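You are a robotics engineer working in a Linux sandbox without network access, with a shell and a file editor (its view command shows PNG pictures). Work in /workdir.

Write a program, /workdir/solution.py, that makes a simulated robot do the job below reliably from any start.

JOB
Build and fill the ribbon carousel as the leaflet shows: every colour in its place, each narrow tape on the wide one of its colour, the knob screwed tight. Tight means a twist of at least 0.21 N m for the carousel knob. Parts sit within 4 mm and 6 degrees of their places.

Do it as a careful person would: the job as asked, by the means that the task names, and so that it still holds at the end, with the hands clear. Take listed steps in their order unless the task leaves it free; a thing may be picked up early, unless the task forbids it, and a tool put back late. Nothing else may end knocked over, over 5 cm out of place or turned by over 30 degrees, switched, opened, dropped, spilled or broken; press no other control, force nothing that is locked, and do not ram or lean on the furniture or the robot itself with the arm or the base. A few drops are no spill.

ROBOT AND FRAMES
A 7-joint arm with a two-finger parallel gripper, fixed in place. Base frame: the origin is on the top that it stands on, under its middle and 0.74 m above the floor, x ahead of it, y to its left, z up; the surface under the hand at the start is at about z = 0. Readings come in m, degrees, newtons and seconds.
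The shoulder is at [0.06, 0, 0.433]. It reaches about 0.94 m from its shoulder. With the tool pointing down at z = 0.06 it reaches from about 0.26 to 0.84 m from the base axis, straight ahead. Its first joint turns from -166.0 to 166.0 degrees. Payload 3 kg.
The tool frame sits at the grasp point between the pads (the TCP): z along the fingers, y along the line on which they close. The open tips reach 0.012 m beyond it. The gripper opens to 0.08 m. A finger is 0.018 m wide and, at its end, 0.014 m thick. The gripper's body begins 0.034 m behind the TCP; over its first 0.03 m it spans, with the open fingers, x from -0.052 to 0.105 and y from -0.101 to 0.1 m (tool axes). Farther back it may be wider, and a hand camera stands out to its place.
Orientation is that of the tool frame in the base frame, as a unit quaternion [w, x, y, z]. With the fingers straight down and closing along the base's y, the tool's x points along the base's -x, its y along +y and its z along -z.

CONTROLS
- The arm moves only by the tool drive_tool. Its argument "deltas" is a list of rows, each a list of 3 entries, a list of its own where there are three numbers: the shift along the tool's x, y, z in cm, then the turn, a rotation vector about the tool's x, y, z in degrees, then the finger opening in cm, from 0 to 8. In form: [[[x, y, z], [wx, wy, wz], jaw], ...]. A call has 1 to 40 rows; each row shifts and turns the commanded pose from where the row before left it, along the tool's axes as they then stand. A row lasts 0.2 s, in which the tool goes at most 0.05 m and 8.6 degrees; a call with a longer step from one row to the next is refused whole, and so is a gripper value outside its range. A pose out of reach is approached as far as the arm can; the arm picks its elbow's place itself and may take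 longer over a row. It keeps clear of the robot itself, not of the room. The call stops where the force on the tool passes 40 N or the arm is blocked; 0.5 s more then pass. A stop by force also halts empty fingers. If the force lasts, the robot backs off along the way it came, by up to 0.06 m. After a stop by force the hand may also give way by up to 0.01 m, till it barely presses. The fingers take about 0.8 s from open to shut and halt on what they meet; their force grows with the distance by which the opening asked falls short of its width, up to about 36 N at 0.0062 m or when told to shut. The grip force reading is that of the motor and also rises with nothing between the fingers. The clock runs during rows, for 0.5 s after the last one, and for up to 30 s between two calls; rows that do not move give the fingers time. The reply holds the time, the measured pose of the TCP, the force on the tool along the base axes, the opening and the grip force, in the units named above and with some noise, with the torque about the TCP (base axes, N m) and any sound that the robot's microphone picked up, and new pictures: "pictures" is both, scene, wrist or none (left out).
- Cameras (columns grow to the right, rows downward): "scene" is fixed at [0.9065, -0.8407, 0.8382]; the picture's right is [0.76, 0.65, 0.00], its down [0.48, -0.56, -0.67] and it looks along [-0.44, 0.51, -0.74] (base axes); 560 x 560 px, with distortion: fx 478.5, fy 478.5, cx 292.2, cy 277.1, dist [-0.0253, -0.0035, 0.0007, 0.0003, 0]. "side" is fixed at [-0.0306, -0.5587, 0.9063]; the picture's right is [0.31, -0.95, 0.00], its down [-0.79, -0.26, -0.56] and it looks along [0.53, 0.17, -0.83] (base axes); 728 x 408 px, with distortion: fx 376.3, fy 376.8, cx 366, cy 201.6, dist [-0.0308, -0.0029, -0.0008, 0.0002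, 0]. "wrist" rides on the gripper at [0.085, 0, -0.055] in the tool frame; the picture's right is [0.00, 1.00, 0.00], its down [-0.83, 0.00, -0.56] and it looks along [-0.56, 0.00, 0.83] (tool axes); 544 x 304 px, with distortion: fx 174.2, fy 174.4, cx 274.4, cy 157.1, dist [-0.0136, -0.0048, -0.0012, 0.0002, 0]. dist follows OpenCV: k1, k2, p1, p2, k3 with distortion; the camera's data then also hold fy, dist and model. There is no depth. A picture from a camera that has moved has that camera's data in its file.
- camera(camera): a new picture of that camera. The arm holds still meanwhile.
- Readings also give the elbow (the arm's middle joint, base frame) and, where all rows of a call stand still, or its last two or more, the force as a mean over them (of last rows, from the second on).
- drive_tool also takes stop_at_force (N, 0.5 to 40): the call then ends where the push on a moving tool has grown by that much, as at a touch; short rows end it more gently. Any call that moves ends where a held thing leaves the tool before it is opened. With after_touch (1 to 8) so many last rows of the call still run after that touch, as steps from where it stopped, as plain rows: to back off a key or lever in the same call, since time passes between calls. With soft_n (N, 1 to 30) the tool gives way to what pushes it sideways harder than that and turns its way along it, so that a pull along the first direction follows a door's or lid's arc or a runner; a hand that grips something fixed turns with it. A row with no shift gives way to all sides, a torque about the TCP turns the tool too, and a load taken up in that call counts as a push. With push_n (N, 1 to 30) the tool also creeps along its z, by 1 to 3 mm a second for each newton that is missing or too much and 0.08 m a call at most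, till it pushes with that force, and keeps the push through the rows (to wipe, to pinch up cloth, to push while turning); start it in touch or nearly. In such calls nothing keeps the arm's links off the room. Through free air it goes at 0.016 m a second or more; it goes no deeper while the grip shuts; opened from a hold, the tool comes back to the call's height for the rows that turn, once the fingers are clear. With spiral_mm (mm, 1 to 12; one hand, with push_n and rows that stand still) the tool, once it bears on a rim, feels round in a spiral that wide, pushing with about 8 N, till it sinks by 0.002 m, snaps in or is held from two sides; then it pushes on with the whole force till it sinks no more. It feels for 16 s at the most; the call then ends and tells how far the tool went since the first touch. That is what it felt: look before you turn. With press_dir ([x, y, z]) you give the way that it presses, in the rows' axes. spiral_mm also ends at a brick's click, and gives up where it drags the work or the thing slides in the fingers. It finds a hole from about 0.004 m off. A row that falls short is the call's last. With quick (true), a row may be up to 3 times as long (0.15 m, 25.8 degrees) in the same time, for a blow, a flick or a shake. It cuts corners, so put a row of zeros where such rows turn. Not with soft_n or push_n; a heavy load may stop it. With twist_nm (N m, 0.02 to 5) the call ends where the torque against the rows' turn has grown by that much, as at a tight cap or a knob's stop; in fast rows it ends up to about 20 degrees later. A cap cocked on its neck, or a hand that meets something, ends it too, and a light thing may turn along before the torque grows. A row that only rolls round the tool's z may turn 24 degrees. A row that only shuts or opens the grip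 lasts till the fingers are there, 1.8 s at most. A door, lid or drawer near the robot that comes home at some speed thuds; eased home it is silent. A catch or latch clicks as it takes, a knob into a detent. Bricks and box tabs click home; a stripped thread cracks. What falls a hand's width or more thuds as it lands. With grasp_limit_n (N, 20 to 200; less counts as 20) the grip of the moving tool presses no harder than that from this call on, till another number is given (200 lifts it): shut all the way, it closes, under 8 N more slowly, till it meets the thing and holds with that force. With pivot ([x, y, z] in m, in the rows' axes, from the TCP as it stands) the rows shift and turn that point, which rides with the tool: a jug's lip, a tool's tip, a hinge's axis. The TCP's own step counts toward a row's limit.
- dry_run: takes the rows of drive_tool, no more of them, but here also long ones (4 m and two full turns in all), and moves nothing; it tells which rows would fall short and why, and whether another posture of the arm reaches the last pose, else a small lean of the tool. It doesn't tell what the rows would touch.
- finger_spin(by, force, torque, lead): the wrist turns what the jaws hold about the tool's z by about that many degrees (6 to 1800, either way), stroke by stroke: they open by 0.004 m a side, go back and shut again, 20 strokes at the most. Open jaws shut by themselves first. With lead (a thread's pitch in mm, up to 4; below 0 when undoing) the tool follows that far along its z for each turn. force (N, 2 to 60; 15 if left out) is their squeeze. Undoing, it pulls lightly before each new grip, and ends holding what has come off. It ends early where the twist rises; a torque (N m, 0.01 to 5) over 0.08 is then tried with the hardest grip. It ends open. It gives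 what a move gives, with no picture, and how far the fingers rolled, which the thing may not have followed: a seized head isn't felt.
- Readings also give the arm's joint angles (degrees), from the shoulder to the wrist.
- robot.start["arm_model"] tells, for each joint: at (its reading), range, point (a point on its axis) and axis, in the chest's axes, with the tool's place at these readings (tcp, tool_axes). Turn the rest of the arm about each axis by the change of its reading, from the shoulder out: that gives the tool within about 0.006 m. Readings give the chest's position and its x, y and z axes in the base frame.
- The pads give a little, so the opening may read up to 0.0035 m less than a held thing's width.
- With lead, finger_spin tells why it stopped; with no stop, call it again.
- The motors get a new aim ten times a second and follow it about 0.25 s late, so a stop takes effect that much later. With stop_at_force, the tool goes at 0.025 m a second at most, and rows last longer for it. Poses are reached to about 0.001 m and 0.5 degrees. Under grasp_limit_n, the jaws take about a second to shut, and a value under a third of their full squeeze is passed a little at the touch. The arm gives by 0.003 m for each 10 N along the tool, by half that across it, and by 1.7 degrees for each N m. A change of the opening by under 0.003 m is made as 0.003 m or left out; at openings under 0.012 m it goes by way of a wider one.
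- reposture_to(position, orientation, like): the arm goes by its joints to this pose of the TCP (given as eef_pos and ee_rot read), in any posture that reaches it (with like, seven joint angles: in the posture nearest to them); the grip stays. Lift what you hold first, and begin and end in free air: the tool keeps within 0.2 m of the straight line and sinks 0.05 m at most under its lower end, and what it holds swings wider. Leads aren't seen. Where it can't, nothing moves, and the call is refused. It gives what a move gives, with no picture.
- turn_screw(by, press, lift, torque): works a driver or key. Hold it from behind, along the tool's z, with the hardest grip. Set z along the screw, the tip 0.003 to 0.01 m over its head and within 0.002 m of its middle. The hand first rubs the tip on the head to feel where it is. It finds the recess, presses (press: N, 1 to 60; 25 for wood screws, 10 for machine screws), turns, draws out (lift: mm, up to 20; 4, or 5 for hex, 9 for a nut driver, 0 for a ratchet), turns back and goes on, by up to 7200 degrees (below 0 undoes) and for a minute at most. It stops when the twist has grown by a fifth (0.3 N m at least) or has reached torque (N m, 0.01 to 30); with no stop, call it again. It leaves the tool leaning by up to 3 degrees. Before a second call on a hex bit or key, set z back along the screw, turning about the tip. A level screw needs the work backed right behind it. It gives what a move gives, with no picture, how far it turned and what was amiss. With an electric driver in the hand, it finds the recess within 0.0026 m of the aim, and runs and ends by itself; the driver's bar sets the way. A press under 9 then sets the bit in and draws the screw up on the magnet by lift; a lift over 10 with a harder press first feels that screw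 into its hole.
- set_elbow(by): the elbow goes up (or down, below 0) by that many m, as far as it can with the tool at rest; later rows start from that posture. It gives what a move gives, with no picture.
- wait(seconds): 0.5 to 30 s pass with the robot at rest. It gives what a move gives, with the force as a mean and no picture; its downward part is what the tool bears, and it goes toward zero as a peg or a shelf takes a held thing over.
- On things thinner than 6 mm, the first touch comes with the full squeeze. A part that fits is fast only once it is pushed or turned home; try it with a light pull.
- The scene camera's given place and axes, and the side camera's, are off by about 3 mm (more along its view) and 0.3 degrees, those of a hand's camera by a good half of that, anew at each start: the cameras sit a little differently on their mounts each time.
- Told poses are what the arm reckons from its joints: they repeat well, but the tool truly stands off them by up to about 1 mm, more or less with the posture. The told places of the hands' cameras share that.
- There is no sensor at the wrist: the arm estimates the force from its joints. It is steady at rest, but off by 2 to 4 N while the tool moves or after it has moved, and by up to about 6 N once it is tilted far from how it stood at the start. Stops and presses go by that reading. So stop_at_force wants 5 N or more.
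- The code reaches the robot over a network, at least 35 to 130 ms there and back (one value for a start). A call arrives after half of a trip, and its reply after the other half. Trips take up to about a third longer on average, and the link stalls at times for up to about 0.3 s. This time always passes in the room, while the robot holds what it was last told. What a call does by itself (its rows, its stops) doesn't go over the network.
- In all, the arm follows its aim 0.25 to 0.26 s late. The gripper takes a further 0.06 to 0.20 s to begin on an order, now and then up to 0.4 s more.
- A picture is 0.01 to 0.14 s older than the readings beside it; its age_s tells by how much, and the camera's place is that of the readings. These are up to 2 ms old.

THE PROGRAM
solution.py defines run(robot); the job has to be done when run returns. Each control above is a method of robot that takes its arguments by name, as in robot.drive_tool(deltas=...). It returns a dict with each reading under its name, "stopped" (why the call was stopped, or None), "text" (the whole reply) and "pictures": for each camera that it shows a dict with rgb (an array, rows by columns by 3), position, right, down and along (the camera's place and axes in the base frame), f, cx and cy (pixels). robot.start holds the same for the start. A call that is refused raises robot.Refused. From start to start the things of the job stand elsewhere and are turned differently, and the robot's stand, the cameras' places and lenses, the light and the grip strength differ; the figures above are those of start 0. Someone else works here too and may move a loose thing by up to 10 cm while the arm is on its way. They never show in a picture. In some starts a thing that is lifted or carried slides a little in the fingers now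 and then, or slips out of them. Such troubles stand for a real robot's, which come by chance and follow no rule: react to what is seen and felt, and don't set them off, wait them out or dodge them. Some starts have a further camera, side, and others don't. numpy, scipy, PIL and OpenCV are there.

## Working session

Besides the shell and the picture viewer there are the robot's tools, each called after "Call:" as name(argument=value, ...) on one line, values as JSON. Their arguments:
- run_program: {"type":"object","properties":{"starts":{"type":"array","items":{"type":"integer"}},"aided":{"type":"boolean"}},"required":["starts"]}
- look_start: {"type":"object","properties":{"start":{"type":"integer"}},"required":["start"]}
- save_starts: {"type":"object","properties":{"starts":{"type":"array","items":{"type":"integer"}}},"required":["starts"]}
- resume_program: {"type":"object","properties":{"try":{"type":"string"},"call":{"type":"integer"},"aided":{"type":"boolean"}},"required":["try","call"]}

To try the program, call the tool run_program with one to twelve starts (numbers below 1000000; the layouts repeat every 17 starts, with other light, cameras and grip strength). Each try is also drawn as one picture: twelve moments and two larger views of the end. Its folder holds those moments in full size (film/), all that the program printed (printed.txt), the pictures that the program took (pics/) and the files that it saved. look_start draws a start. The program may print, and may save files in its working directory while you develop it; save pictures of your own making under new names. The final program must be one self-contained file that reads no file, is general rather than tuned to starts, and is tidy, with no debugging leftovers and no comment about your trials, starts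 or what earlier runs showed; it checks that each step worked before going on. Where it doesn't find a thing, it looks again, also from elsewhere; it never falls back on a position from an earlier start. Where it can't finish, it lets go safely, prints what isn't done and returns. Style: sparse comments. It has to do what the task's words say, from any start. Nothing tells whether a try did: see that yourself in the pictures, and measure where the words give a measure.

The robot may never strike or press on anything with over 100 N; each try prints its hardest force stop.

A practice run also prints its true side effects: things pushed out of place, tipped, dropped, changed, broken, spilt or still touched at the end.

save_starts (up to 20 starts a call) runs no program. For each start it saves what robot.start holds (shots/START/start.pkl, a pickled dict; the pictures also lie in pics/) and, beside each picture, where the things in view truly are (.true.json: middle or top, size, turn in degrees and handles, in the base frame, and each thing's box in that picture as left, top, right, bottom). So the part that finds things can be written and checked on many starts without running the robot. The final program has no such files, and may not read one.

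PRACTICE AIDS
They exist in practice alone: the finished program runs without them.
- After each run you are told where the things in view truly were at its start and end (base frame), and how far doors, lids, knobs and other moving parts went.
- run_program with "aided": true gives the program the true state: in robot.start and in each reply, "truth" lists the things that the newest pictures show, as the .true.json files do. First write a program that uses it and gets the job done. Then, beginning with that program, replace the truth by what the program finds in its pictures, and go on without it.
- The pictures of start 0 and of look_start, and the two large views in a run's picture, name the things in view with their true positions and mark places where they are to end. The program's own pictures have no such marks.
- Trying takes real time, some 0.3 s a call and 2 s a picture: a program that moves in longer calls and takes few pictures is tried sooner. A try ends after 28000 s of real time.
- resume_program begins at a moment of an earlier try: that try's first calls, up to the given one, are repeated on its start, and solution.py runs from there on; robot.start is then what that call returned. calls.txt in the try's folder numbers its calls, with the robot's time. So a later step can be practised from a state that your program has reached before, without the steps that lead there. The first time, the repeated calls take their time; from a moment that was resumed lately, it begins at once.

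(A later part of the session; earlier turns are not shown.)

```bash
cd /workdir && cat src/a_head.py src/b_see.py
```

```text
"""Builds and fills the ribbon carousel: dowels, spools, deck, tapes, sleeve and knob."""
import copy
import math
from collections import namedtuple
from functools import cached_property
from itertools import groupby

import cv2
import numpy as np
from scipy.optimize import linear_sum_assignment
from scipy.sparse.csgraph import dijkstra
from scipy.spatial.transform import Rotation

MM = 0.001
X, Y, Z = np.eye(3)
MAT_TOP = 0.009


class Trouble(Exception):
    """A step did not work."""


class HemmedIn(Trouble):
    """The hand has no way to a part."""


# ---------------------------------------------------------------- geometry

def unit(v):
    return v / (np.linalg.norm(v, axis=-1, keepdims=True) + 1e-12)


def turn(vector):
    """Rotation matrix of a rotation vector in degrees."""
    return Rotation.from_rotvec(np.asarray(vector, float), degrees=True).as_matrix()


def rotvec(R):
    return Rotation.from_matrix(R).as_rotvec(degrees=True)


def angle(a, b):
    return math.degrees(math.acos(np.clip(unit(a) @ unit(b), -1, 1)))


def bearing(v):
    return math.degrees(math.atan2(v[1], v[0]))


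def swing(a, b):
    """Shortest rotation that takes direction a to b."""
    axis = np.cross(a, b)
    if np.linalg.norm(axis) < 1e-9:
        axis = np.cross(a, X if abs(a[0]) < 0.9 else Y)
    return turn(unit(axis) * angle(a, b))


def circle(radius, z, count, start=0.0):
    a = start + np.arange(count) * 2 * np.pi / count
    return np.c_[radius * np.cos(a), radius * np.sin(a), np.full(count, z)]


def lattice(*ranges):
    return np.stack(np.meshgrid(*ranges, indexing="ij"), -1).reshape(-1, len(ranges))


def span(half, step):
    n = int(half / step)
    return np.arange(-n, n + 1) * step


def ramp(value, low, high):
    return np.clip((value - low) / (high - low), 0, 1)


class Pose:
    def __init__(self, p=(0, 0, 0), R=np.eye(3)):
        self.p, self.R = np.array(p, float), np.array(R, float)

    def __call__(self, points):
        return np.asarray(points) @ self.R.T + self.p

    def __matmul__(self, other):
        return Pose(self(other.p), self.R @ other.R)

    def local(self, points):
        return (np.asarray(points) - self.p) @ self.R

    def inverse(self):
        return Pose(-self.p @ self.R, self.R.T)

    def shifted(self, by):
        return Pose(self.p + by, self.R)

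    @property
    def axis(self):
        return self.R[:, 2]


def alike(a, b, shift, spin):
    return np.linalg.norm(a.p - b.p) < shift and np.linalg.norm(rotvec(a.R @ b.R.T)) < spin


# ---------------------------------------------------------------- shapes

class Lathe:
    """A turned body, in mm: its outline as (radius, height) from the foot up."""

    def __init__(self, outline, bore=0.0, at=(0, 0), soft=(), marks=()):
        self.r, self.z = np.array(outline, float).T * MM
        self.bore, self.at = bore * MM, np.array([at[0], at[1], 0]) * MM
        self.soft, self.top, self.broad = soft, self.z[-1], self.r[-1] > 0.02
        self.marks = [np.array(m, float) * MM for m in marks]
        if bore:
            self.marks += [np.array([0, 0, self.bore, z]) for z in self.z[[0, -1]]]

    def holds(self, points, margin):
        r = np.hypot(points[..., 0] - self.at[0], points[..., 1] - self.at[1])
        z = points[..., 2]
        solid = (r < np.interp(z, self.z, self.r) - margin) & (z > self.z[0] + margin) & (z < self.z[-1] - margin)
        return solid & (r > self.bore + margin) if self.bore else solid

    def distance(self, points):
        side = np.hypot(points[..., 0] - self.at[0], points[..., 1] - self.at[1]) - self.r.max()
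        over = np.maximum(points[..., 2] - self.z[-1], self.z[0] - points[..., 2])
        return np.hypot(np.maximum(side, 0), np.maximum(over, 0)) + np.minimum(np.maximum(side, over), 0)

    def skin(self):
        rings = [(np.interp(z, self.z, self.r), z) for z in np.linspace(*self.z[[0, -1]], 2 + int(np.ptp(self.z) / 0.008))]
        rings += [(r, self.z[-1]) for r in np.arange(self.r[-1] - 0.008, 0, -0.008)]
        return np.vstack([circle(r, z, int(np.clip(r / MM, 8, 72))) for r, z in rings]) + self.at

    def edges(self, eye, step):
        """Points and tangents of the rims and limbs that an eye at that place would see as lines."""
        eye = eye - self.at
        normals = np.c_[np.r_[0, np.diff(self.z), 0], np.r_[-1, -np.diff(self.r), 1]]
        points, tangents = [], []
        rings = [(0, 0, r, z) for r, z in zip(self.r, self.z)] + self.marks
        for i, (x, y, r, z) in enumerate(rings):
            out = circle(1, 0, int(np.clip(2 * np.pi * r / step, 10, 90)))
            ring = out * r + (x, y, z)
            if i in self.soft:
                facing = [((out * nr + Z * nz) * (eye - ring)).sum(1) for nr, nz in normals[i:i + 2]]
                keep = facing[0] * facing[1] < 0
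                out, ring = out[keep], ring[keep]
            points.append(ring)
            tangents.append(np.c_[-out[:, 1], out[:, 0], out[:, 2]])
        for r0, r1, z0, z1 in zip(self.r, self.r[1:], self.z, self.z[1:]):
            cos = (r0 + (r1 - r0) / max(z1 - z0, 1e-6) * (eye[2] - z0)) / (math.hypot(*eye[:2]) + 1e-9)
            if z1 - z0 < 0.5 * MM or abs(cos) >= 1:
                continue
            count = max(1, round((z1 - z0) / step))
            for a in math.atan2(eye[1], eye[0]) + np.array([1, -1]) * math.acos(cos):
                out = np.array([math.cos(a), math.sin(a), 0])
                along = out * (r1 - r0) + Z * (z1 - z0)
                points.append(out * r0 + Z * z0 + np.outer((np.arange(count) + 0.5) / count, along))
                tangents.append(np.tile(unit(along), (count, 1)))
        return np.vstack(points) + self.at, np.vstack(tangents)


class Block:
    """A box between two corners, in mm."""

    def __init__(self, low, high):
        self.low, self.high = np.array(low) * MM, np.array(high) * MM
        self.top, self.broad = self.high[2], True
        self.levels = [self.high[2]] + [self.low[2]] * (high[2] - low[2] > 10)

    def holds(self, points, margin):
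        return ((points > self.low + margin) & (points < self.high - margin)).all(-1)

    def distance(self, points):
        out = np.maximum(self.low - points, points - self.high)
        return np.linalg.norm(np.maximum(out, 0), axis=-1) + np.minimum(out.max(-1), 0)

    def skin(self):
        step = max(0.006, (self.high - self.low).max() / 32)
        xs, ys = (np.linspace(a, b, 2 + int((b - a) / step)) for a, b in zip(self.low[:2], self.high[:2]))
        return lattice(xs, ys, self.high[2:])

    def edges(self, eye, step):
        points, tangents = [], []
        for k in (0, 1):
            ranges = [(self.low[0], self.high[0]), (self.low[1], self.high[1]), self.levels]
            ranges[k] = np.arange(self.low[k] + step / 2, self.high[k], 2 * step)
            points.append(lattice(*ranges))
            tangents.append(np.tile(np.eye(3)[k], (len(points[-1]), 1)))
        return np.vstack(points), np.vstack(tangents)


class Shape:
    """Bodies about the foot of an upright axis; they are painted outside the radius `plain` (mm)."""

    def __init__(self, bodies, radius, height, plain=0.0):
        self.bodies = bodies
        self.radius, self.height, self.plain = radius * MM, height * MM, plain * MM
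        self.middle = Z * self.height / 2
        self.size = math.hypot(self.radius, self.height / 2)

    def holds(self, points, margin=0.0):
        return np.any([body.holds(points, margin) for body in self.bodies], axis=0)

    def distance(self, points):
        return np.min([body.distance(points) for body in self.bodies], axis=0)

    @cached_property
    def skin(self):
        return np.vstack([body.skin() for body in self.bodies])

    def edges(self, eye, step):
        parts = [body.edges(eye, step) for body in self.bodies]
        return np.vstack([p for p, _ in parts]), np.vstack([t for _, t in parts])

    def resting(self, place, R, floor):
        """The pose, turned by R, whose middle is over `place` and which touches the floor."""
        cos = R[2, 2]
        sin = math.sqrt(max(0.0, 1 - cos * cos))
        lathe = self.bodies[0]
        lowest = (lathe.z * cos - lathe.r * sin).min() if isinstance(lathe, Lathe) else 0.0
        middle = R @ self.middle
        return Pose([place[0] - middle[0], place[1] - middle[1], floor - lowest], R)


HOLES = circle(62, 0, 4)[:, :2]
PEGS = circle(54, 0, 4, np.pi / 4)[:, :2]
RACK_HOLES = np.outer((-67.5, -22.5, 22.5, 67.5), X) * MM

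DISC = Lathe([(92.5, 9), (92.5, 21)], soft=(0,), marks=[(x, y, 4.25, 21) for x, y in HOLES])
BASE = Shape([DISC, Lathe([(12, 21), (12, 53)]), Lathe([(4, 53), (4, 132), (2.4, 135)], soft=(1,))], 92.5, 135)
DECK = Shape([Lathe([(80, 0), (80, 5.5)], soft=(0,), marks=[(x, y, 5.5, 5.5) for x, y in HOLES]),
              Lathe([(10.9, 5.5), (10.9, 35)], bore=4.5)]
             + [Lathe([(14.4, 5.5), (14.4, 47.3), (12, 50.9)], at=at, soft=(1,)) for at in PEGS], 80, 51)
DOWEL = Shape([Lathe([(3.2, 0), (4.8, 2.5), (4.8, 55.5), (3.2, 58)], soft=(1, 2))], 5, 58)
SPOOL = Shape([Lathe([(26, 0), (26, 26)], bore=5.5, marks=[(0, 0, 14.2, 0), (0, 0, 14.2, 26)])], 26, 26, plain=14.2)
WIDE = Shape([Lathe([(22, 0), (22, 25)], bore=15)], 22, 25, plain=17)
NARROW = Shape([Lathe([(22, 0), (22, 15)], bore=15)], 22, 15, plain=17)
SLEEVE = Shape([Lathe([(11, 0), (11, 33.8)], bore=4.4)], 11, 33.8, plain=5)
KNOB = Shape([Lathe([(9, 0), (9, 15.2), (13.6, 15.3), (15.6, 19), (15.6, 30.6), (12.5, 33.2), (6.2, 35)],
                    soft=range(1, 7))], 15.6, 35)
RACK = Shape([Block((-80, -13, 0), (80, 13, 16))], 81, 16)
MAT = Shape([Block((-380, -225, -9), (380, 105, 0))], 440, 0)


# ---------------------------------------------------------------- seeing

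# hue, its tolerance, least saturation
PAINTS = {"red": (348, 16, 0.38), "orange": (27, 12, 0.5), "teal": (182, 18, 0.28), "purple": (268, 24, 0.25),
          "pink": (333, 18, 0.26), "yellow": (50, 11, 0.4), "green": (136, 26, 0.24), "blue": (211, 16, 0.28),
          "wood": (31, 10, 0.38)}
OPPONENT = np.float32([[1 / 3, 0.8, 0.4], [1 / 3, -0.8, 0.4], [1 / 3, 0, -0.8]])
RAY_STEPS = np.r_[1.2, 2.4, 4:40:2.5, 40:150:5] * MM

Hand = namedtuple("Hand", "pose opening")


def in_fingers(points, opening):
    x, y, z = np.abs(points[..., 0]), np.abs(points[..., 1]) - opening / 2, points[..., 2]
    back = np.maximum(-z - 0.006, 0)
    finger = (x < 0.0115) & (z < 0.0135) & (y > 0.3 * back) & (y < 0.0155 + 0.5 * back)
    return finger | ((z < -0.033) & (x < 0.024) & (np.abs(points[..., 1]) < 0.105))


class View:
    """A picture with its camera, and the maps that are drawn from it."""

    def __init__(self, picture, hand=None):
        self.rgb = np.asarray(picture["rgb"])[..., :3].astype(np.float32)
        u, _, v = np.linalg.svd(np.array([picture["right"], picture["down"], picture["along"]], float))
        self.told = self.camera = Pose(picture["position"], (u @ v).T)
        self.f = np.array([picture["f"], picture.get("fy", picture["f"])])
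        self.centre = np.array([picture["cx"], picture["cy"]])
        self.dist = np.array(picture.get("dist", np.zeros(5)), float)
        self.hand, self.gain, self.maps, self.known = hand, np.ones(3, np.float32), {}, []
        self.colour = cv2.GaussianBlur(self.rgb, (0, 0), 0.7) @ OPPONENT

    def correct(self, mount, gain):
        self.camera, self.gain, self.maps = self.told @ mount, np.float32(gain), {}
        return self

    def project(self, points):
        local = self.camera.local(points)
        depth = np.maximum(local[..., 2], 1e-3)
        x, y = np.clip(local[..., 0] / depth, -2, 2), np.clip(local[..., 1] / depth, -2, 2)
        k1, k2, p1, p2 = self.dist[:4]
        r2 = x * x + y * y
        bend = 1 + k1 * r2 + k2 * r2 * r2
        return np.stack([x * bend + 2 * p1 * x * y + p2 * (r2 + 2 * x * x),
                         y * bend + p1 * (r2 + 2 * y * y) + 2 * p2 * x * y], -1) * self.f + self.centre

    def frames(self, pixels, border=2):
        height, width = self.rgb.shape[:2]
        return ((pixels > border) & (pixels < (width - 1 - border, height - 1 - border))).all(-1)

    def pixel_size(self, point):
        return max(self.camera.local(point)[2], 0.02) / self.f[0]

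    @staticmethod
    def read(image, pixels):
        shape = pixels.shape[:-1]
        if not pixels.size:
            return np.zeros(shape + image.shape[2:], np.float32)
        grid = np.float32(pixels).reshape(-1, shape[-1], 2)
        rows = [cv2.remap(image, grid[i:i + 30000], None, cv2.INTER_LINEAR) for i in range(0, len(grid), 30000)]
        return np.concatenate(rows).reshape(shape + image.shape[2:])

    def lines(self, blur):
        """Strength and doubled direction of the colour edges."""
        if 0 not in self.maps:
            gx, gy = (cv2.Sobel(self.colour, cv2.CV_32F, dx, 1 - dx, scale=1 / 8) for dx in (1, 0))
            xx, yy, xy = (gx * gx).sum(2), (gy * gy).sum(2), (gx * gy).sum(2)
            floor = (0.035 * (cv2.GaussianBlur(self.colour[..., 0], (0, 0), 3) + 30)) ** 2
            self.maps[0] = np.dstack([xx - yy, 2 * xy]) / (xx + yy + floor)[..., None]
        if blur not in self.maps:
            self.maps[blur] = cv2.GaussianBlur(self.maps[0], (0, 0), blur)
        return self.maps[blur]

    def paint(self, name):
        """How well each pixel goes with a paint, from 0 to 1."""
        if name not in self.maps:
            if "hsv" not in self.maps:
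                balanced = cv2.GaussianBlur(self.rgb, (0, 0), 0.8) * self.gain / 255
                self.maps["hsv"] = cv2.split(cv2.cvtColor(balanced, cv2.COLOR_RGB2HSV))
            hue, saturation, value = self.maps["hsv"]

            def off(middle):
                return np.abs((hue - middle + 180) % 360 - 180)

            if name in PAINTS:
                middle, width, least = PAINTS[name]
                match = ramp(off(middle), 1.6 * width, 0.8 * width) * ramp(saturation, least - 0.08, least + 0.06)
            else:
                around = cv2.medianBlur(np.uint8(np.clip(value * 200, 0, 255)), 51) / np.float32(200) + 0.02
                if name == "white":
                    match = ramp(saturation, 0.35, 0.2) * ramp(value / around, 0.7, 1.2)
                else:
                    match = ramp(off(22), 30, 18) * ramp(saturation, 0.3, 0.46) * ramp(value / around, 1.15, 0.85)
            self.maps[name] = np.float32(match)
        return self.maps[name]

    def clutter(self):
        """How far edges of all directions meet around each pixel."""
        field = self.lines(0)
        return 4 * (cv2.GaussianBlur(np.linalg.norm(field, axis=2), (0, 0), 3) - np.linalg.norm(self.lines(3), axis=2))

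    def uncovered(self, things, paint=None):
        """0 for pixels that show a finger or one of the things (given a paint: one that bears it), else 1."""
        mask = np.ones(self.rgb.shape[:2], np.float32)
        hulls = [(pose(body.skin()), paint) for shape, pose in things for body in shape.bodies]
        if self.hand:
            outline = lattice((-0.011, 0.011), self.hand.opening / 2 + np.array([0, 0.018]), (-0.04, 0.013))
            hulls += [(self.hand.pose(outline * (1, side, 1)), None) for side in (1, -1)]
        for points, paint in hulls:
            points = points[self.camera.local(points)[:, 2] > 0.02]
            if len(points) > 2:
                hull = cv2.convexHull(np.int32(self.project(points).round()))
                inside = cv2.fillConvexPoly(np.zeros(mask.shape, np.uint8), hull, 1)
                if not paint or cv2.mean(self.paint(paint), inside)[0] > 0.25:
                    mask[inside > 0] = 0
        return cv2.erode(mask, np.ones((5, 5), np.uint8))

    def besides(self, things):
        """A copy of the view in which the edges and the paint of known things don't count."""
        fresh = np.ones(self.rgb.shape[:2], np.float32)
        for shape, pose in things:
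            columns, rows = np.int32(self.outline(shape, pose)[1].round()).T
            fresh[rows, columns] = 0
        view = copy.copy(self)
        view.known, view.maps = things, {0: self.lines(0) * cv2.erode(fresh, np.ones((4, 4), np.uint8))[..., None]}
        return view

    def free(self, paint):
        if ("free", paint) not in self.maps:
            self.maps["free", paint] = self.uncovered(self.known, paint)
        return self.maps["free", paint]

    def hidden(self, points, things, margin=0.4 * MM):
        """Which points lie behind the hand or one of the things, given as (shape, pose)."""
        rays = points[:, None] + unit(self.camera.p - points)[:, None] * RAY_STEPS[:, None]
        behind = np.zeros(len(points), bool)
        for shape, pose in things:
            if np.linalg.norm(rays[:, ::4] - pose(shape.middle), axis=-1).min(initial=1) < shape.size + 0.02:
                behind |= shape.holds(pose.local(rays), margin).any(1)
        if self.hand:
            near = self.camera.p + unit(points - self.camera.p)[:, None] * np.arange(0.05, 0.13, 0.004)[:, None]
            ahead = np.arange(0.05, 0.13, 0.004) < np.linalg.norm(points - self.camera.p, axis=1)[:, None] - 0.002
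            behind |= (in_fingers(self.hand.pose.local(near), self.hand.opening) & ahead).any(1)
        return behind

    def outline(self, shape, pose, others=(), spacing=2.5):
        """The shape's visible edge points (its own axes), their pixels and their normals in the picture."""
        step = spacing * self.pixel_size(pose(shape.middle))
        points, tangents = shape.edges(pose.local(self.camera.p), step)
        world = pose(points)
        pixels = self.project(world)
        keep = self.frames(pixels) & ~self.hidden(world, [(shape, pose), *others])
        along = unit(self.project(world + 1e-4 * tangents @ pose.R.T) - pixels)
        return points[keep], pixels[keep], np.c_[-along[keep, 1], along[keep, 0]]

    def patches(self, shape, pose, others=()):
        """Pixels that should bear the shape's paint, and pixels in and around it that should not."""
        middle = pose(shape.middle)
        frame = swing(Z, unit(middle - self.camera.p))
        across = np.abs(pose.axis @ frame[:, :2])
        if across.max() > 0.3:
            frame = frame @ turn(Z * bearing(pose.axis @ frame[:, :2]))
        sin = min(1.0, np.linalg.norm(across))
        halo = 0.25 * shape.radius + 2 * self.pixel_size(middle)
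        half = (shape.height / 2 * sin + shape.radius * math.sqrt(1 - sin * sin) + halo, shape.radius + halo)
        spots = middle + lattice(np.linspace(-1, 1, 15) * half[0], np.linspace(-1, 1, 14) * half[1]) @ frame[:, :2].T
        rays = spots[:, None] + unit(spots - self.camera.p)[:, None] * np.linspace(-1, 1, 36)[:, None] * shape.size
        solid = shape.holds(pose.local(rays))
        hit = solid.any(1)
        first = np.where(hit[:, None], rays[np.arange(len(rays)), solid.argmax(1)], spots)
        painted = hit & (np.hypot(*pose.local(first)[:, :2].T) >= shape.plain)
        pixels = self.project(spots)
        keep = self.frames(pixels) & ~self.hidden(first, others)
        bare = pixels[keep & ~painted]
        if shape is SLEEVE:
            # Only its lit top looks white; its dark mouth tells it from the white table.
            painted &= first[:, 2] > first[hit, 2].max(initial=0) - 0.007
            if abs(pose.axis @ frame[:, 2]) > 0.5:
                mouth = middle - pose.axis * np.sign(pose.axis @ frame[:, 2]) * shape.height / 2
                bare = np.vstack([bare, np.tile(self.project(mouth), (len(bare), 1))])
        return pixels[keep & painted], bare, (keep & hit).sum() / max(hit.sum(), 1)

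    def match(self, shape, paint, pose, shifts=np.zeros((1, 3)), others=(), blur=0):
        """How well edges and paint bear out the pose under each small shift, and how much of it is in sight."""
        _, pixels, normals = self.outline(shape, pose, others, 3.0 if blur else 2.0)
        on, off, share = self.patches(shape, pose, others) if paint else (pixels, None, 1.0)
        if len(pixels) < 8 or not len(on):
            return np.zeros(len(shifts)), 0.0
        middle = pose(shape.middle)
        moves = (self.project(middle + shifts) - self.project(middle))[:, None]
        doubled = np.c_[normals[:, 0] ** 2 - normals[:, 1] ** 2, 2 * normals[:, 0] * normals[:, 1]]
        score = (self.read(self.lines(blur), pixels + moves) * doubled).sum(2).mean(1)
        if paint:
            telling = self.paint(paint) * self.free(paint) if self.known else self.paint(paint)
            weight = self.read(self.free(paint), on + moves).mean(1) if self.known else 1.0
            tint = self.read(telling, on + moves).mean(1)
            if len(off):
                tint -= weight * self.read(telling, off + moves).mean(1)
            score = (score + tint) / (1 + weight)
        return score, share

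    def nearest_edges(self, pixels, normals, reach):
        """Offsets along the normals to the best edge within reach, and weights."""
        steps = np.arange(-reach - 1, reach + 1.01, 0.5)
        line = pixels[:, None] + steps[:, None] * normals[:, None]
        side = np.c_[-normals[:, 1], normals[:, 0]][:, None] * 0.7
        profile = (self.read(self.colour, line + side) + self.read(self.colour, line - side)) / 2
        slope = np.linalg.norm(profile[:, 2:] - profile[:, :-2], axis=2) / (profile[..., 0].mean(1)[:, None] + 30)
        peak = (slope[:, 1:-1] >= slope[:, 2:]) & (slope[:, 1:-1] >= slope[:, :-2])
        best = (np.sqrt(slope[:, 1:-1]) * peak * np.exp(-0.5 * (steps[2:-2] / reach) ** 2)).argmax(1)
        row = np.arange(len(best))
        a, b, c = (slope[row, best + i] for i in range(3))
        offset = steps[best + 2] + np.clip(0.25 * (a - c) / np.minimum(a - 2 * b + c, -1e-9), -0.3, 0.3)
        return offset, ramp(b, 0.01, 0.08) * peak[row, best]


Slack = namedtuple("Slack", "shift turn frame", defaults=[np.eye(3)])
UPRIGHT = Slack((20, 20, 0.6), (0.2, 0.2, 5))
TILTED = Slack((20, 20, 1), (4, 4, 4))
LOOSE = Slack((20, 20, 4), (12, 12, 12))
FAINT, CLEAR, FAIR, GOOD = 0.25, 0.35, 0.45, 0.55


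def adjust(shape, posed, x, views, others, reaches):
    """Draws an outline onto the edges in the views. `posed(x, view)` is its pose; x is in units of its doubt."""
    basis = np.eye(len(x))
    for reach in reaches:
        rows, errors, weights = [], [], []
        for view in views:
            points, pixels, normals = view.outline(shape, posed(x, view), others)
            if len(points) >= 6:
                offset, weight = view.nearest_edges(pixels, normals, reach)
                nudged = [view.project(posed(x + 1e-3 * e, view)(points)) for e in basis]
                rows.append(((np.array(nudged) - pixels) * normals).sum(2).T / 1e-3)
                errors.append(offset)
                weights.append(weight)
        if not rows:
            break
        J, error, weight = np.vstack(rows), np.concatenate(errors), np.concatenate(weights)
        step = np.zeros(len(x))
        for softness in (1, 0.5, 0.3, 0.3):
            w = weight / (1 + ((error - J @ step) / (softness * reach)) ** 2)
            step = np.linalg.solve(J.T @ (J * w[:, None]) + basis, J.T @ (w * error) - x)
        x = x + step
    return x


def fit(shape, pose, views, slack, others=(), reaches=(3, 2, 1.5, 1.5), prior=None):
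    """The pose near the given one that the views bear out best; the slack is in mm and degrees."""
    prior = prior or pose
    scale = np.r_[np.array(slack.shift) * MM, slack.turn]
    pivot = prior(shape.middle)

    def posed(x, _=None):
        R = turn(slack.frame @ (x * scale)[3:]) @ prior.R
        return Pose(pivot + slack.frame @ (x * scale)[:3] - R @ shape.middle, R)

    x = np.r_[(pose(shape.middle) - pivot) @ slack.frame, rotvec(pose.R @ prior.R.T) @ slack.frame] / scale
    return posed(adjust(shape, posed, x, views, others, reaches))


def calibrate(shape, pose, views):
    """How the wrist camera sits off its told place, and the true pose of an upright shape seen from several sides."""
    def mount(x):
        return Pose(x[:3] * 2 * MM, turn(x[3:6] * 0.3))

    def placed(x):
        return Pose(pose.p + x[6:9] * (20, 20, 0.1) * MM, turn(Z * x[9] * 5) @ pose.R)

    def posed(x, view):
        return view.told @ mount(x).inverse() @ view.told.inverse() @ placed(x)

    x = adjust(shape, posed, np.zeros(10), views, (), (5, 4, 3, 2, 1.5, 1.5))
    return mount(x), placed(x)


def rate(shape, paint, pose, views, others=()):
    """Mean match over the views, or None where too little of the shape is in sight."""
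    scores, shares = zip(*(view.match(shape, paint, pose, others=others) for view in views))
    if max(shares) < 0.35:
        return None
    return float(np.average([s[0] for s in scores], weights=np.square(shares)))


def scan(shape, paint, poses, views, half, step, others=()):
    """Best level shift of each pose within a square; gives (score, pose), the best first."""
    shifts = lattice(span(half, step), span(half, step), [0.0])
    found = []
    for pose in poses:
        total, weight = np.zeros(len(shifts)), 0.0
        for view in views:
            if view.frames(view.project(pose(shape.middle)), -10):
                score, share = view.match(shape, paint, pose, shifts, others, blur=1.0)
                total, weight = total + score * share, weight + share
        if weight > 0.25:
            found.append((total.max() / max(weight, 0.6), pose.shifted(shifts[total.argmax()])))
    return sorted(found, key=lambda item: -item[0])
```

```bash
cd /workdir && cat src/c_world.py src/d_arm.py
```

```text
# ---------------------------------------------------------------- the kit

class Part:
    """A loose part: `seat` is its foot in the carousel base's axes (mm), `grip` the height it is taken at,
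    `entry` how far over its seat it first meets its pin or hole."""

    def __init__(self, name, shape, paint, seat, grip, entry, width=None):
        self.name, self.shape, self.paint = name, shape, paint
        self.seat, self.grip, self.entry = np.array(seat) * MM, grip * MM, entry * MM
        self.width = width * MM if width else 2 * shape.radius
        self.jaw = self.width + 0.014
        self.pose = self.last = None
        self.racked, self.mounted, self.tight = shape is DOWEL, False, shape is not KNOB

    @property
    def reversible(self):
        return self.shape not in (DECK, KNOB)


def leaflet_parts():
    """The leaflet's steps in order. Seen from its reader, x runs to the right and y away."""
    spools = dict(zip(("red", "purple", "orange", "teal"), HOLES))
    tapes = dict(zip(("pink", "blue", "yellow", "green"), PEGS))
    return ([Part(f"dowel {i + 1}", DOWEL, "wood", (*at, 6), 45, 15) for i, at in enumerate(HOLES)]
            + [Part(f"{c} spool", SPOOL, c, (*spools[c], 21), 15, 43) for c in ("teal", "orange", "purple", "red")]
            + [Part("deck", DECK, "wood", (0, 0, 53.6), 27, 81.5, width=22)]
            + [Part(f"{name} {c} tape", shape, c, (*tapes[c], z), grip, 104.6 - z)
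               for name, shape, z, grip in (("wide", WIDE, 59.5, 16), ("narrow", NARROW, 84.5, 14.2))
               for c in ("green", "yellow", "blue", "pink")]
            + [Part("sleeve", SLEEVE, "white", (0, 0, 89), 24, 46),
               Part("knob", KNOB, "brown", (0, 0, 123), 24.5, 12)])


def joined(pieces, like):
    """One shape from (shape, offset) pairs."""
    bodies = []
    for shape, offset in pieces:
        for body in map(copy.copy, shape.bodies):
            if isinstance(body, Lathe):
                body.at, body.z = body.at + (*offset[:2], 0), body.z + offset[2]
                body.marks = [mark + (0, 0, 0, offset[2]) for mark in body.marks]
            bodies.append(body)
    return Shape(bodies, like.radius / MM, like.height / MM)


LEAFLET = Shape([Block((-210, -297, -6), (210, 0, 0))], 370, 0)
LEAFLET_INK = [(x, y) for x in (-150, -50, 50, 150) for y in (-78, -168)] + [(-100, -245), (100, -250)]
LABEL = Block((-362, -215, 0), (-252, -190, 40))
STAND = Shape([Block((-200, -150, 0), (152, 250, 102)), Lathe([(85, 100), (85, 330)], at=(60, 0))], 320, 330)


def upright(shape, place, floor, heading=0.0):
    return shape.resting(place, turn(Z * heading), floor)


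def level(pose):
    """The pose laid flat on the mat."""
    return Pose((*pose.p[:2], MAT_TOP), turn(Z * bearing(pose.R[:, 0])))


def best(found, otherwise=None):
    """The (score, pose) with the highest score."""
    return max(found, key=lambda item: item[0], default=(0.0, otherwise))


def peaks(image, count, spacing):
    top = (image >= cv2.dilate(image, np.ones((spacing, spacing), np.uint8))) & (image > 0.02)
    rows, columns = np.nonzero(top)
    order = np.argsort(-image[rows, columns])[:count]
    return list(zip(rows[order], columns[order]))


class Bench:
    """What is believed to stand where."""

    def __init__(self):
        self.parts = leaflet_parts()
        self.base = self.mat = self.rack = self.leaflet = None
        self.blanks = []

    def find_base(self, view):
        """Finds the white disc together with the mat around it."""
        disc = Shape([Lathe([(92.5, 9), (92.5, 21)], soft=(0,))], 92.5, 21)
        tiles = [upright(disc, place, MAT_TOP) for place in lattice(span(0.9, 0.08), span(0.9, 0.08))
                 if 0.2 < np.linalg.norm(place) < 0.9]
        found = []
        for _, pose in scan(disc, None, tiles, [view], 0.042, 0.003)[:4]:
            pose = fit(disc, pose, [view], UPRIGHT)
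            mats = [Pose(pose.p, turn(Z * heading)) for heading in range(0, 360, 2)]
            score, mat = scan(MAT, None, mats, [view], 0.03, 0.005)[0]
            mat = fit(MAT, mat, [view], UPRIGHT, reaches=(5, 3, 2, 2))
            found.append((min(rate(disc, None, pose, [view]) or 0, 2 * score), pose, mat))
        score, pose, mat = max(found, key=lambda item: item[0], default=(0, None, None))
        if score > 0.3:
            self.mat, self.base = level(mat), level(Pose(pose.p, mat.R))
        return score > 0.3

    def find_leaflet(self, views):
        """Finds the leaflet by its pictures; it leans back behind the mat."""
        lean = turn(X * 63)
        ink = np.c_[np.array(LEAFLET_INK) * MM, np.zeros(len(LEAFLET_INK))]
        blots = (ink[:, None] + circle(0.012, 0, 6)).reshape(-1, 3)
        paper = (ink[:, None] + X * np.array([[-0.043], [0.043]])).reshape(-1, 3)
        shifts = lattice(span(0.2, 0.005), 0.17 + span(0.06, 0.004), [-MAT_TOP]) @ self.mat.R.T + self.mat.p
        found = []
        for view in views:
            light = np.log(cv2.GaussianBlur(view.rgb.min(2), (0, 0), 1.5) + 10)
            dark = np.minimum(cv2.morphologyEx(light, cv2.MORPH_BLACKHAT, np.ones((41, 41), np.uint8)), 0.6)
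            for heading in range(-15, 16, 2):
                R = self.mat.R @ turn(Z * heading) @ lean
                tops = shifts + R @ Y * 0.297
                on, off = (view.read(dark, view.project(tops[:, None] + points @ R.T)).mean(1)
                           for points in (blots, paper))
                found.append(((on - off).max(), Pose(tops[(on - off).argmax()], R)))
        self.leaflet = best(found)[1]

    def white_balance(self, views):
        spots = self.base(np.vstack([circle(r, 0.021, 16, 0.2) for r in (0.045, 0.08)]))
        colours = np.vstack([view.read(view.rgb, view.project(spots)[None])[0] for view in views])
        colours = colours[(colours.max(1) < 252) & (colours.mean(1) > 60)]
        if len(colours) < 6:
            return np.ones(3)
        return np.median(colours.mean(1, keepdims=True) / colours * (1.01, 1.0, 0.98), axis=0)

    def overhang(self, points):
        """How far points lie outside the mat (below 0: inside)."""
        mat, local = MAT.bodies[0], self.mat.local(points)[..., :2]
        return np.maximum(mat.low[:2] - local, local - mat.high[:2]).max(-1)

    def floor(self, points):
        """Height of the table, the mat or the highest broad thing under each point."""
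        floor = MAT_TOP * (self.overhang(points) < 0)
        for shape, pose in self.things(fixed=True):
            local = pose.local(points) * (1, 1, 0)
            for body in shape.bodies:
                if body.broad:
                    floor = np.maximum(floor, (pose.p[2] + body.top) * (body.distance(local + Z * (body.top - MM)) < 0))
        return floor

    def stances(self, shape, place, lying=False):
        """The ways in which a shape can rest about a place."""
        floors = set(self.floor(place + np.vstack([circle(0.011, 0, 8), 0 * Z])).round(4))
        if lying:
            sides = [turn(Z * heading) @ turn(Y * (80 if shape is KNOB else 90))
                     for heading in range(0, 360 if shape is KNOB else 180, 10 if shape is DOWEL else 15)]
            return [shape.resting(place, R, z) for z in floors for R in sides]
        if shape is DOWEL:
            floors |= {z - 0.0155 for z in floors if z > 2 * MAT_TOP}
        headings = range(0, 90, 8) if shape is DECK else [0]
        poses = [upright(shape, place, z, heading) for z in floors for heading in headings]
        beyond = self.overhang(place)
        if 0.02 < shape.radius < 0.03 and -0.012 < beyond < shape.radius + 0.005:
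            out = unit(self.overhang(place + 1e-4 * np.eye(3)) - beyond)
            poses.append(shape.resting(place, turn(np.cross(Z, out) * 18), 0.0))
        return poses

    def spots(self, shape, paint, views, count, near=None, lying=False):
        """Places where the views show a blob of the paint, about the shape's size, that no known thing explains."""
        step = 0.004
        xs, ys = span(0.6, step), np.arange(-0.264, 0.36, step)
        grid = self.mat(lattice(xs, ys, [0.0])).reshape(len(xs), len(ys), 3)
        grid[..., 2] = self.floor(grid) + (0.004 if shape is DECK else shape.radius if lying else 0.6 * shape.height)
        size = min(max(shape.radius, 0.008), 0.05) / step
        total, weights = 0.0, 0.5
        for view in views:
            pixels = view.project(grid)
            table = view.uncovered([(LEAFLET, self.leaflet), (STAND, Pose())])
            free = view.free(paint) * table
            tint = view.read(view.paint(paint) * free, pixels)
            tint = cv2.GaussianBlur(tint, (0, 0), 0.6 * size, borderType=cv2.BORDER_CONSTANT)
            flanks = [np.roll(tint, k, (0, 1)) + np.roll(tint, -k, (0, 1))
                      for k in np.int32(np.round(circle(2.2 * size, 0, 12)[:6, :2]))]
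            blobs = tint - (np.min if shape is DOWEL else np.max)(flanks, axis=0) / 2
            if shape in (SLEEVE, KNOB):
                clutter = view.read(view.clutter() * view.free(None) * table, pixels)
                blobs = np.maximum(blobs, 0) + 0.3 * cv2.GaussianBlur(clutter, (0, 0), size)
            weight = view.read(free, pixels) * np.minimum(view.f[0] / 500 / np.linalg.norm(grid - view.camera.p, axis=2), 2)
            total, weights = total + weight * blobs, weights + weight
        blobs = np.float32(total / weights)
        if near is not None:
            blobs[np.linalg.norm(grid[..., :2] - near[:2], axis=-1) > 0.2] = 0
        places = [grid[i] for i in peaks(blobs, count, 2 * int(size) + 3)]
        return places + (list(self.rack(RACK_HOLES)) if shape is DOWEL and self.rack else [])

    def sighting(self, shape, paint, views, stances, half=0.014, slack=None):
        """The best pose that comes of fitting some stances to the nearest views, with its score."""
        middle = stances[0](shape.middle)
        others = [thing for thing in self.things() if np.linalg.norm(thing[1].p - middle) < 0.25]
        views = [view for view in views if view.hand and view.frames(view.project(middle), -5)]
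        views = sorted(views, key=lambda view: np.linalg.norm(view.camera.p - middle))[:3]
        found = []
        for _, pose in scan(shape, paint, stances, views, half, max(0.002, half / 15), others)[:2]:
            pose = fit(shape, pose, views, slack or (UPRIGHT if pose.axis[2] > 0.999 else TILTED), others, (2.5, 1.5, 1.5))
            found.append(((rate(shape, paint, pose, views, others) or 0.0) * self.trust(shape, pose, others), pose))
        return best(found, stances[0])

    def trust(self, shape, pose, others):
        """Less than 1 inside other things, at places that have proved empty, and on the mat's white label."""
        middle = pose(shape.middle)
        trust = 0.6 ** sum(np.linalg.norm(middle - place) < 0.02 for other, place in self.blanks if other is shape)
        if shape is SLEEVE and LABEL.distance(self.mat.local(middle)) < 0.008:
            trust *= 0.75 if abs(pose.axis[2]) > 0.6 else 0.4
        waist = pose(np.vstack([circle(shape.radius * 0.9, shape.height * share, 16) for share in (0.35, 0.5, 0.65)]))
        inside = np.any([other.holds(at.local(waist), 1.5 * MM) for other, at in others] + [waist[:, 2] < -2 * MM], axis=0)
        return trust * (1 - 0.7 * ramp(inside.mean(), 0.05, 0.3) * (len(shape.bodies) == 1))

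    def sightings(self, shape, paint, views, count, near=None, toppled=False):
        """Where a shape may be. One that may have toppled is also tried lying, and leaning on something."""
        half = 0.03 if shape is DECK else 0.022 if shape is DOWEL else 0.014
        found = [self.sighting(shape, paint, views, self.stances(shape, place, lying), half)
                 for lying in ((False, True) if toppled and shape is not DECK else (False,))
                 for place in self.spots(shape, paint, views, count, near, lying)]
        if toppled and best(found)[0] < GOOD:
            for _, pose in sorted(found, key=lambda item: -item[0])[:3]:
                middle = pose(shape.middle)
                turns = [turn(way) @ pose.R for tilt in (20, 40) for way in circle(tilt, 0, 8)] + [pose.R]
                leaning = [Pose(middle + Z * rise - R @ shape.middle, R) for R in turns for rise in (0.002, 0.01)]
                score, pose = self.sighting(shape, paint, views, leaning, 0.01, LOOSE)
                found.append((score - 0.04, pose))
        return found

    def find_rack(self, views, near=None):
        """Finds the rack with the dowels that still stand in it; it is tried first where it was."""
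        dowels = [(part, at) for part, at in zip(self.parts, RACK_HOLES) if part.racked]
        shape = joined([(RACK, (0, 0, 0))] + [(DOWEL, at) for _, at in dowels], RACK)
        before, self.rack = self.rack, None
        for part, _ in dowels:
            part.pose = None
        score, pose = self.sighting(shape, "wood", views, [before]) if before else (0.0, None)
        if score < CLEAR:
            headings = bearing((before or self.mat).R[:, 0]) + span(31, 6)
            views = [view.besides(self.things()) for view in views]
            score, pose = best([self.sighting(shape, "wood", views, [upright(shape, place, MAT_TOP, h) for h in headings], 0.04)
                                for place in self.spots(RACK, "wood", views, 3, near)])
        debug("  rack", score, before and pose and (pose.p - before.p) * 1000)
        if score > CLEAR:
            self.rack = level(pose)
            for part, at in dowels:
                part.pose = self.rack @ Pose(at)

    def refit(self, part, views, half=0.016):
        """Fits a part near where it is believed to be; its place is forgotten if it isn't there."""
        if part.racked:
            return self.find_rack(views, part.pose.p)
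        before, part.pose, part.last = part.pose, None, part.pose(part.shape.middle)
        views = [view.besides([thing for thing in self.things() if np.linalg.norm(thing[1].p - before.p) < 0.15])
                 for view in views]
        score, pose = self.sighting(part.shape, part.paint, views, [before], half, UPRIGHT)
        score += 0.02
        for lying in (False, True) * (part.shape is not DECK):
            if score < GOOD or not lying:
                stances = self.stances(part.shape, part.last, lying)
                score, pose = best([(score, pose), self.sighting(part.shape, part.paint, views, stances, half + 0.004 * lying)])
        debug("  spot", part.name, score, (pose.p - before.p) * 1000, pose.p, angle(pose.axis, Z))
        if score > CLEAR:
            part.pose = pose

    def review(self, target, views):
        """Checks the neighbours of a part, lest one of them has been moved into the fingers' way."""
        for part in self.parts:
            if part is target or not part.pose or part.racked or np.linalg.norm(part.pose.p - target.pose.p) > 0.16:
                continue
            score, share = views[0].match(part.shape, part.paint, part.pose, others=self.things(part))
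            if share > 0.8 and score[0] < FAINT:
                self.refit(part, views)
                if part.pose is None:
                    self.share_out([part], views, FAIR, part.last)

    def tell_twins(self, part, views):
        """If the tape in sight is the other one of its colour, the two trade places."""
        twin = next((p for p in self.parts if p.paint == part.paint and p is not part and not p.mounted), None)
        if part.shape in (WIDE, NARROW) and twin:
            before, part.pose = part.pose, None
            lying = abs(before.axis[2]) < 0.6
            own, other = (self.sighting(p.shape, p.paint, views, self.stances(p.shape, before(part.shape.middle), lying))
                          for p in (part, twin))
            debug("  twins", own[0], other[0])
            part.pose, twin.pose = (twin.pose, other[1]) if other[0] > own[0] + 0.03 else (before, twin.pose)

    def share_out(self, parts, views, least, near=None, toppled=False):
        """Gives the things seen to the parts that they resemble most."""
        views = [view.besides(self.things()) for view in views]
        places, table = [], {}
        for i, part in enumerate(parts):
            count = 8 if part.shape in (SLEEVE, KNOB) else 3
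            for score, pose in self.sightings(part.shape, part.paint, views, count, near, toppled):
                middle = pose(part.shape.middle)[:2]
                j = next((j for j, at in enumerate(places) if np.linalg.norm(at - middle) < 0.025), len(places))
                if j == len(places):
                    places.append(middle)
                table[i, j] = best([table.get((i, j), (0.0, None)), (score, pose)])
        scores = np.zeros((len(parts), len(places)))
        for key, (score, _) in table.items():
            scores[key] = score
        for i, j in zip(*linear_sum_assignment(-np.where(scores > least, scores, 0))):
            if scores[i, j] < 0.6: debug("stock", parts[i].name, np.sort(scores[i])[::-1][:3].round(2), scores[i, j])
            if scores[i, j] > least:
                parts[i].pose = table[i, j][1]

    def take_stock(self, views, least):
        """Looks for all things whose places aren't known, the big ones first; true if none is missing."""
        missing = [part for part in self.parts if not (part.mounted or part.pose or part.racked)]
        for shapes in ([DECK], [SPOOL, WIDE, NARROW], [RACK], [KNOB, SLEEVE]):
            if RACK in shapes and self.rack is None:
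                self.find_rack(views)
            self.share_out([part for part in missing if part.shape in shapes], views, least, toppled=KNOB in shapes)
        return all(part.pose or part.mounted for part in self.parts)

    def seat(self, part):
        return Pose(self.base(part.seat), self.base.R)

    def on_pin(self, part, view):
        """Fits a part on its seat or, if it isn't clearly there, anywhere up its pin."""
        others, found = self.things(fixed=True), []
        for lift in np.arange(0, part.entry + 0.005, 0.003 if part.shape is KNOB else 0.006):
            pose = fit(part.shape, self.seat(part).shifted(Z * lift), [view], Slack((0.5, 0.5, 1), (0.5, 0.5, 0.5)), others)
            found.append((rate(part.shape, part.paint, pose, [view], others) or 0.0, pose))
            if found[0][0] > GOOD and part.shape is not KNOB:
                break
        return best(found)

    def carousel(self):
        return joined([(BASE, (0, 0, 0))] + [(part.shape, part.seat) for part in self.parts if part.mounted], BASE)

    def things(self, without=None, fixed=False):
        """The carousel, the rack and, unless only the fixed are asked for, the loose parts, as (shape, pose)."""
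        things = [(self.carousel(), self.base)] + ([(RACK, self.rack)] if self.rack else [])
        loose = [part for part in self.parts if part.pose and not part.mounted and part is not without]
        return things + ([] if fixed else [(part.shape, part.pose) for part in loose])

    def cloud(self, without=None, near=None):
        """Points on the outside of all things but one part."""
        things = self.things(without) + [(LEAFLET, self.leaflet), (STAND, Pose())]
        points = np.vstack([pose(shape.skin) for shape, pose in things])
        return points if near is None else points[np.linalg.norm(points - near, axis=1) < 0.36]

# ---------------------------------------------------------------- the arm

DOWN = np.diag([-1.0, 1.0, -1.0])
SKEW = np.array([np.cross(np.eye(3), axis) for axis in np.eye(3)])


def tool_down(place, heading):
    """The tool pointing straight down, its camera toward the heading."""
    return Pose(place, turn(Z * (heading + 180)) @ DOWN)


class Chain:
    """The arm's joints, from the model that the robot gives of itself. Angles are in degrees."""

    def __init__(self, start):
        model = start["arm_model"]
        chest = Pose(start["chest position"], np.array(start["chest axes"]).T)
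        u, _, v = np.linalg.svd(np.array(model["tool_axes"]).T)
        self.tool = chest @ Pose(model["tcp"], u @ v)
        self.at = np.array(model["at"], float)
        self.low, self.high = np.array(model["range"], float).T
        self.points, self.axes = chest(model["point"]), unit(np.array(model["axis"]) @ chest.R.T)
        self.skew = np.tensordot(self.axes, SKEW, 1)
        self.shoulder = self.points[0]

    def forward(self, joints):
        """The tool's pose, and a point and the direction of each joint's axis."""
        a = np.radians(joints - self.at)[:, None, None]
        turns = np.eye(3) + np.sin(a) * self.skew + (1 - np.cos(a)) * (self.skew @ self.skew)
        R, p, points, axes = np.eye(3), np.zeros(3), [], []
        for point, axis, spin in zip(self.points, self.axes, turns):
            points.append(R @ point + p)
            axes.append(R @ axis)
            R = R @ spin
            p = points[-1] - R @ point
        return Pose(p, R) @ self.tool, np.array(points), np.array(axes)

    def strain(self, joints):
        """How awkward a posture is: near a limit, stretched out, or with the elbow to one side."""
        room = np.minimum(joints - self.low, self.high - joints)
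        return float(np.sum(ramp(room, 20, 0) ** 2) + ramp(joints[3], 55, 30) ** 2
                     + (joints[2] / 60) ** 2 + (joints[4] / 120) ** 2)

    def solve(self, pose, seed=None):
        """Joint angles for a pose of the tool, or None."""
        out = pose.p - 0.2 * pose.axis - self.shoulder
        if np.linalg.norm(out) > 0.9:
            return None
        if seed is None:
            stretch = ramp(np.hypot(*out[:2]), 0.25, 0.8)
            roll = (bearing(out) - bearing(-pose.R[:, 0]) - self.low[6] + 16) % 360 + self.low[6] - 16
            seed = np.array([bearing(out), 10 + 55 * stretch, 0, 155 - 85 * stretch, 0, 15 + 30 * stretch, roll])
        low, high = self.low + (5, 5, 5, 28, 5, 5, 10), self.high - (5, 5, 5, 2, 5, 5, 10)
        joints = np.clip(seed, low, high)
        for _ in range(25):
            tool, points, axes = self.forward(joints)
            error = np.r_[pose.p - tool.p, 0.2 * np.radians(rotvec(pose.R @ tool.R.T))]
            if np.linalg.norm(error) < 0.2 * MM:
                return joints
            J = np.radians(np.c_[np.cross(axes, tool.p - points), 0.2 * axes].T)
            ease = np.array([1, 1, 0.1, 1, 0.3, 1, 1])
            for _ in range(2):
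                step = ease * (J.T @ np.linalg.solve((J * ease) @ J.T + 1e-9 * np.eye(6), error))
                ease = np.where((joints + step < low) & (joints <= low) | (joints + step > high) & (joints >= high),
                                1e-6, ease)
            joints = np.clip(joints + step * min(1, 25 / np.abs(step).max()), low, high)
        return None


class Arm:
    """Drives the robot and keeps track of the pose that it was last told."""

    def __init__(self, robot):
        self.robot, self.chain = robot, Chain(robot.start)
        self.note(robot.start)
        self.aim, self.jaw = self.pose, self.opening
        self.lens = self.pose.inverse() @ View(robot.start["pictures"]["wrist"]).told
        self.mount, self.gain = Pose(), np.ones(3)

    def note(self, reply):
        self.pose = Pose(reply["eef_pos"], Rotation.from_quat(np.roll(reply["ee_rot"], -1)).as_matrix())
        self.joints, self.opening = np.array(reply["joint angles"], float), reply["opening"]
        return reply

    def at(self, pose, shift=4 * MM, spin=3):
        return alike(self.pose, pose, shift, spin)

    def drive(self, rows, **options):
        return self.note(self.robot.drive_tool(deltas=[[[*map(float, shift * 100)], [*map(float, spin)], self.jaw * 100]
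                                                       for shift, spin in rows], **options))

    def move(self, *goals, pace=0.03, **options):
        """Straight lines through the goals; true if the last was reached."""
        rows, here = [], self.aim
        for goal in goals:
            shift, spin = goal.p - here.p, rotvec(here.R.T @ goal.R)
            count = 1 + int(max(np.linalg.norm(shift) / pace, np.linalg.norm(spin) / 8))
            rows += [(shift @ here.R @ turn(spin * i / count) / count, spin / count) for i in range(count)]
            start, here = here, goal
        reply = self.drive(rows, **options)
        if not reply["stopped"] and self.at(here, 8 * MM):
            self.aim = here.shifted((self.pose.p - here.p) * (0.25 if self.at(here, 2.5 * MM) else 1))
            if not self.at(here, 2.5 * MM): debug("   OFF", (self.pose.p - here.p) * 1000)
            return True
        if "as much as" not in (reply["stopped"] or ""): debug("   SHORT", (self.pose.p - here.p) * 1000, reply["stopped"], self.joints.round(), reply["text"][-300:] if not reply["stopped"] else "")
        way = unit(here.p - start.p)
        on_line = Pose(start.p + way * (way @ (self.pose.p - start.p)), here.R)
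        self.aim = on_line if self.at(on_line, 2.5 * MM) else self.pose
        return False

    def swing_to(self, pose, joints):
        """Goes by the joints to a pose in a given posture; true if it got there."""
        try:
            reply = self.note(self.robot.reposture_to(
                position=pose.p.tolist(), like=joints.tolist(),
                orientation=np.roll(Rotation.from_matrix(pose.R).as_quat(), 1).tolist()))
        except self.robot.Refused as refusal:
            debug("refused", refusal)
            return False
        self.aim = pose if self.at(pose) else self.pose
        return self.at(pose) and not reply["stopped"]

    def feel_in(self, force):
        """Presses down and feels round for the way in."""
        reply = self.drive([(np.zeros(3), np.zeros(3))] * 2, push_n=force, spiral_mm=3, press_dir=(-Z @ self.aim.R).tolist())
        debug("  spiral", reply["stopped"])
        self.aim = self.pose

    def grip(self, opening, **options):
        self.jaw = float(np.clip(opening, 0, 0.08))
        reply = self.drive([(np.zeros(3), np.zeros(3))], **options)
        if not opening: debug("  force", reply["finger_force"])

    def spin(self, by, lead):
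        """Turns what is between the fingers, stroke by stroke; true if it resisted."""
        reply = self.note(self.robot.finger_spin(by=by, force=15, torque=0.2, lead=lead))
        debug("  spin", reply["stopped"], reply["text"][-60:].replace("\n", " "))
        self.aim, self.jaw = self.pose, self.opening if by > 0 else 0.0
        return bool(reply["stopped"])

    def wring(self, torque):
        """Grips, turns clockwise by one stroke and opens again; true if the twist rose by the torque."""
        start, opening = self.aim, self.jaw
        self.grip(0, grasp_limit_n=25)
        reply = self.drive([(np.zeros(3), Z * 2.0)] * 12, **({"twist_nm": float(torque)} if torque else {}))
        debug("  wring", torque, reply["stopped"], reply["ft_torque"], reply["finger_force"])
        self.aim = self.pose
        self.grip(opening, grasp_limit_n=200)
        self.move(start)
        return bool(reply["stopped"])

    def look(self):
        view = View(self.robot.camera(camera="wrist")["pictures"]["wrist"])
        view.hand = Hand(view.told @ self.lens.inverse(), self.opening)
        return view.correct(self.mount, self.gain)
```

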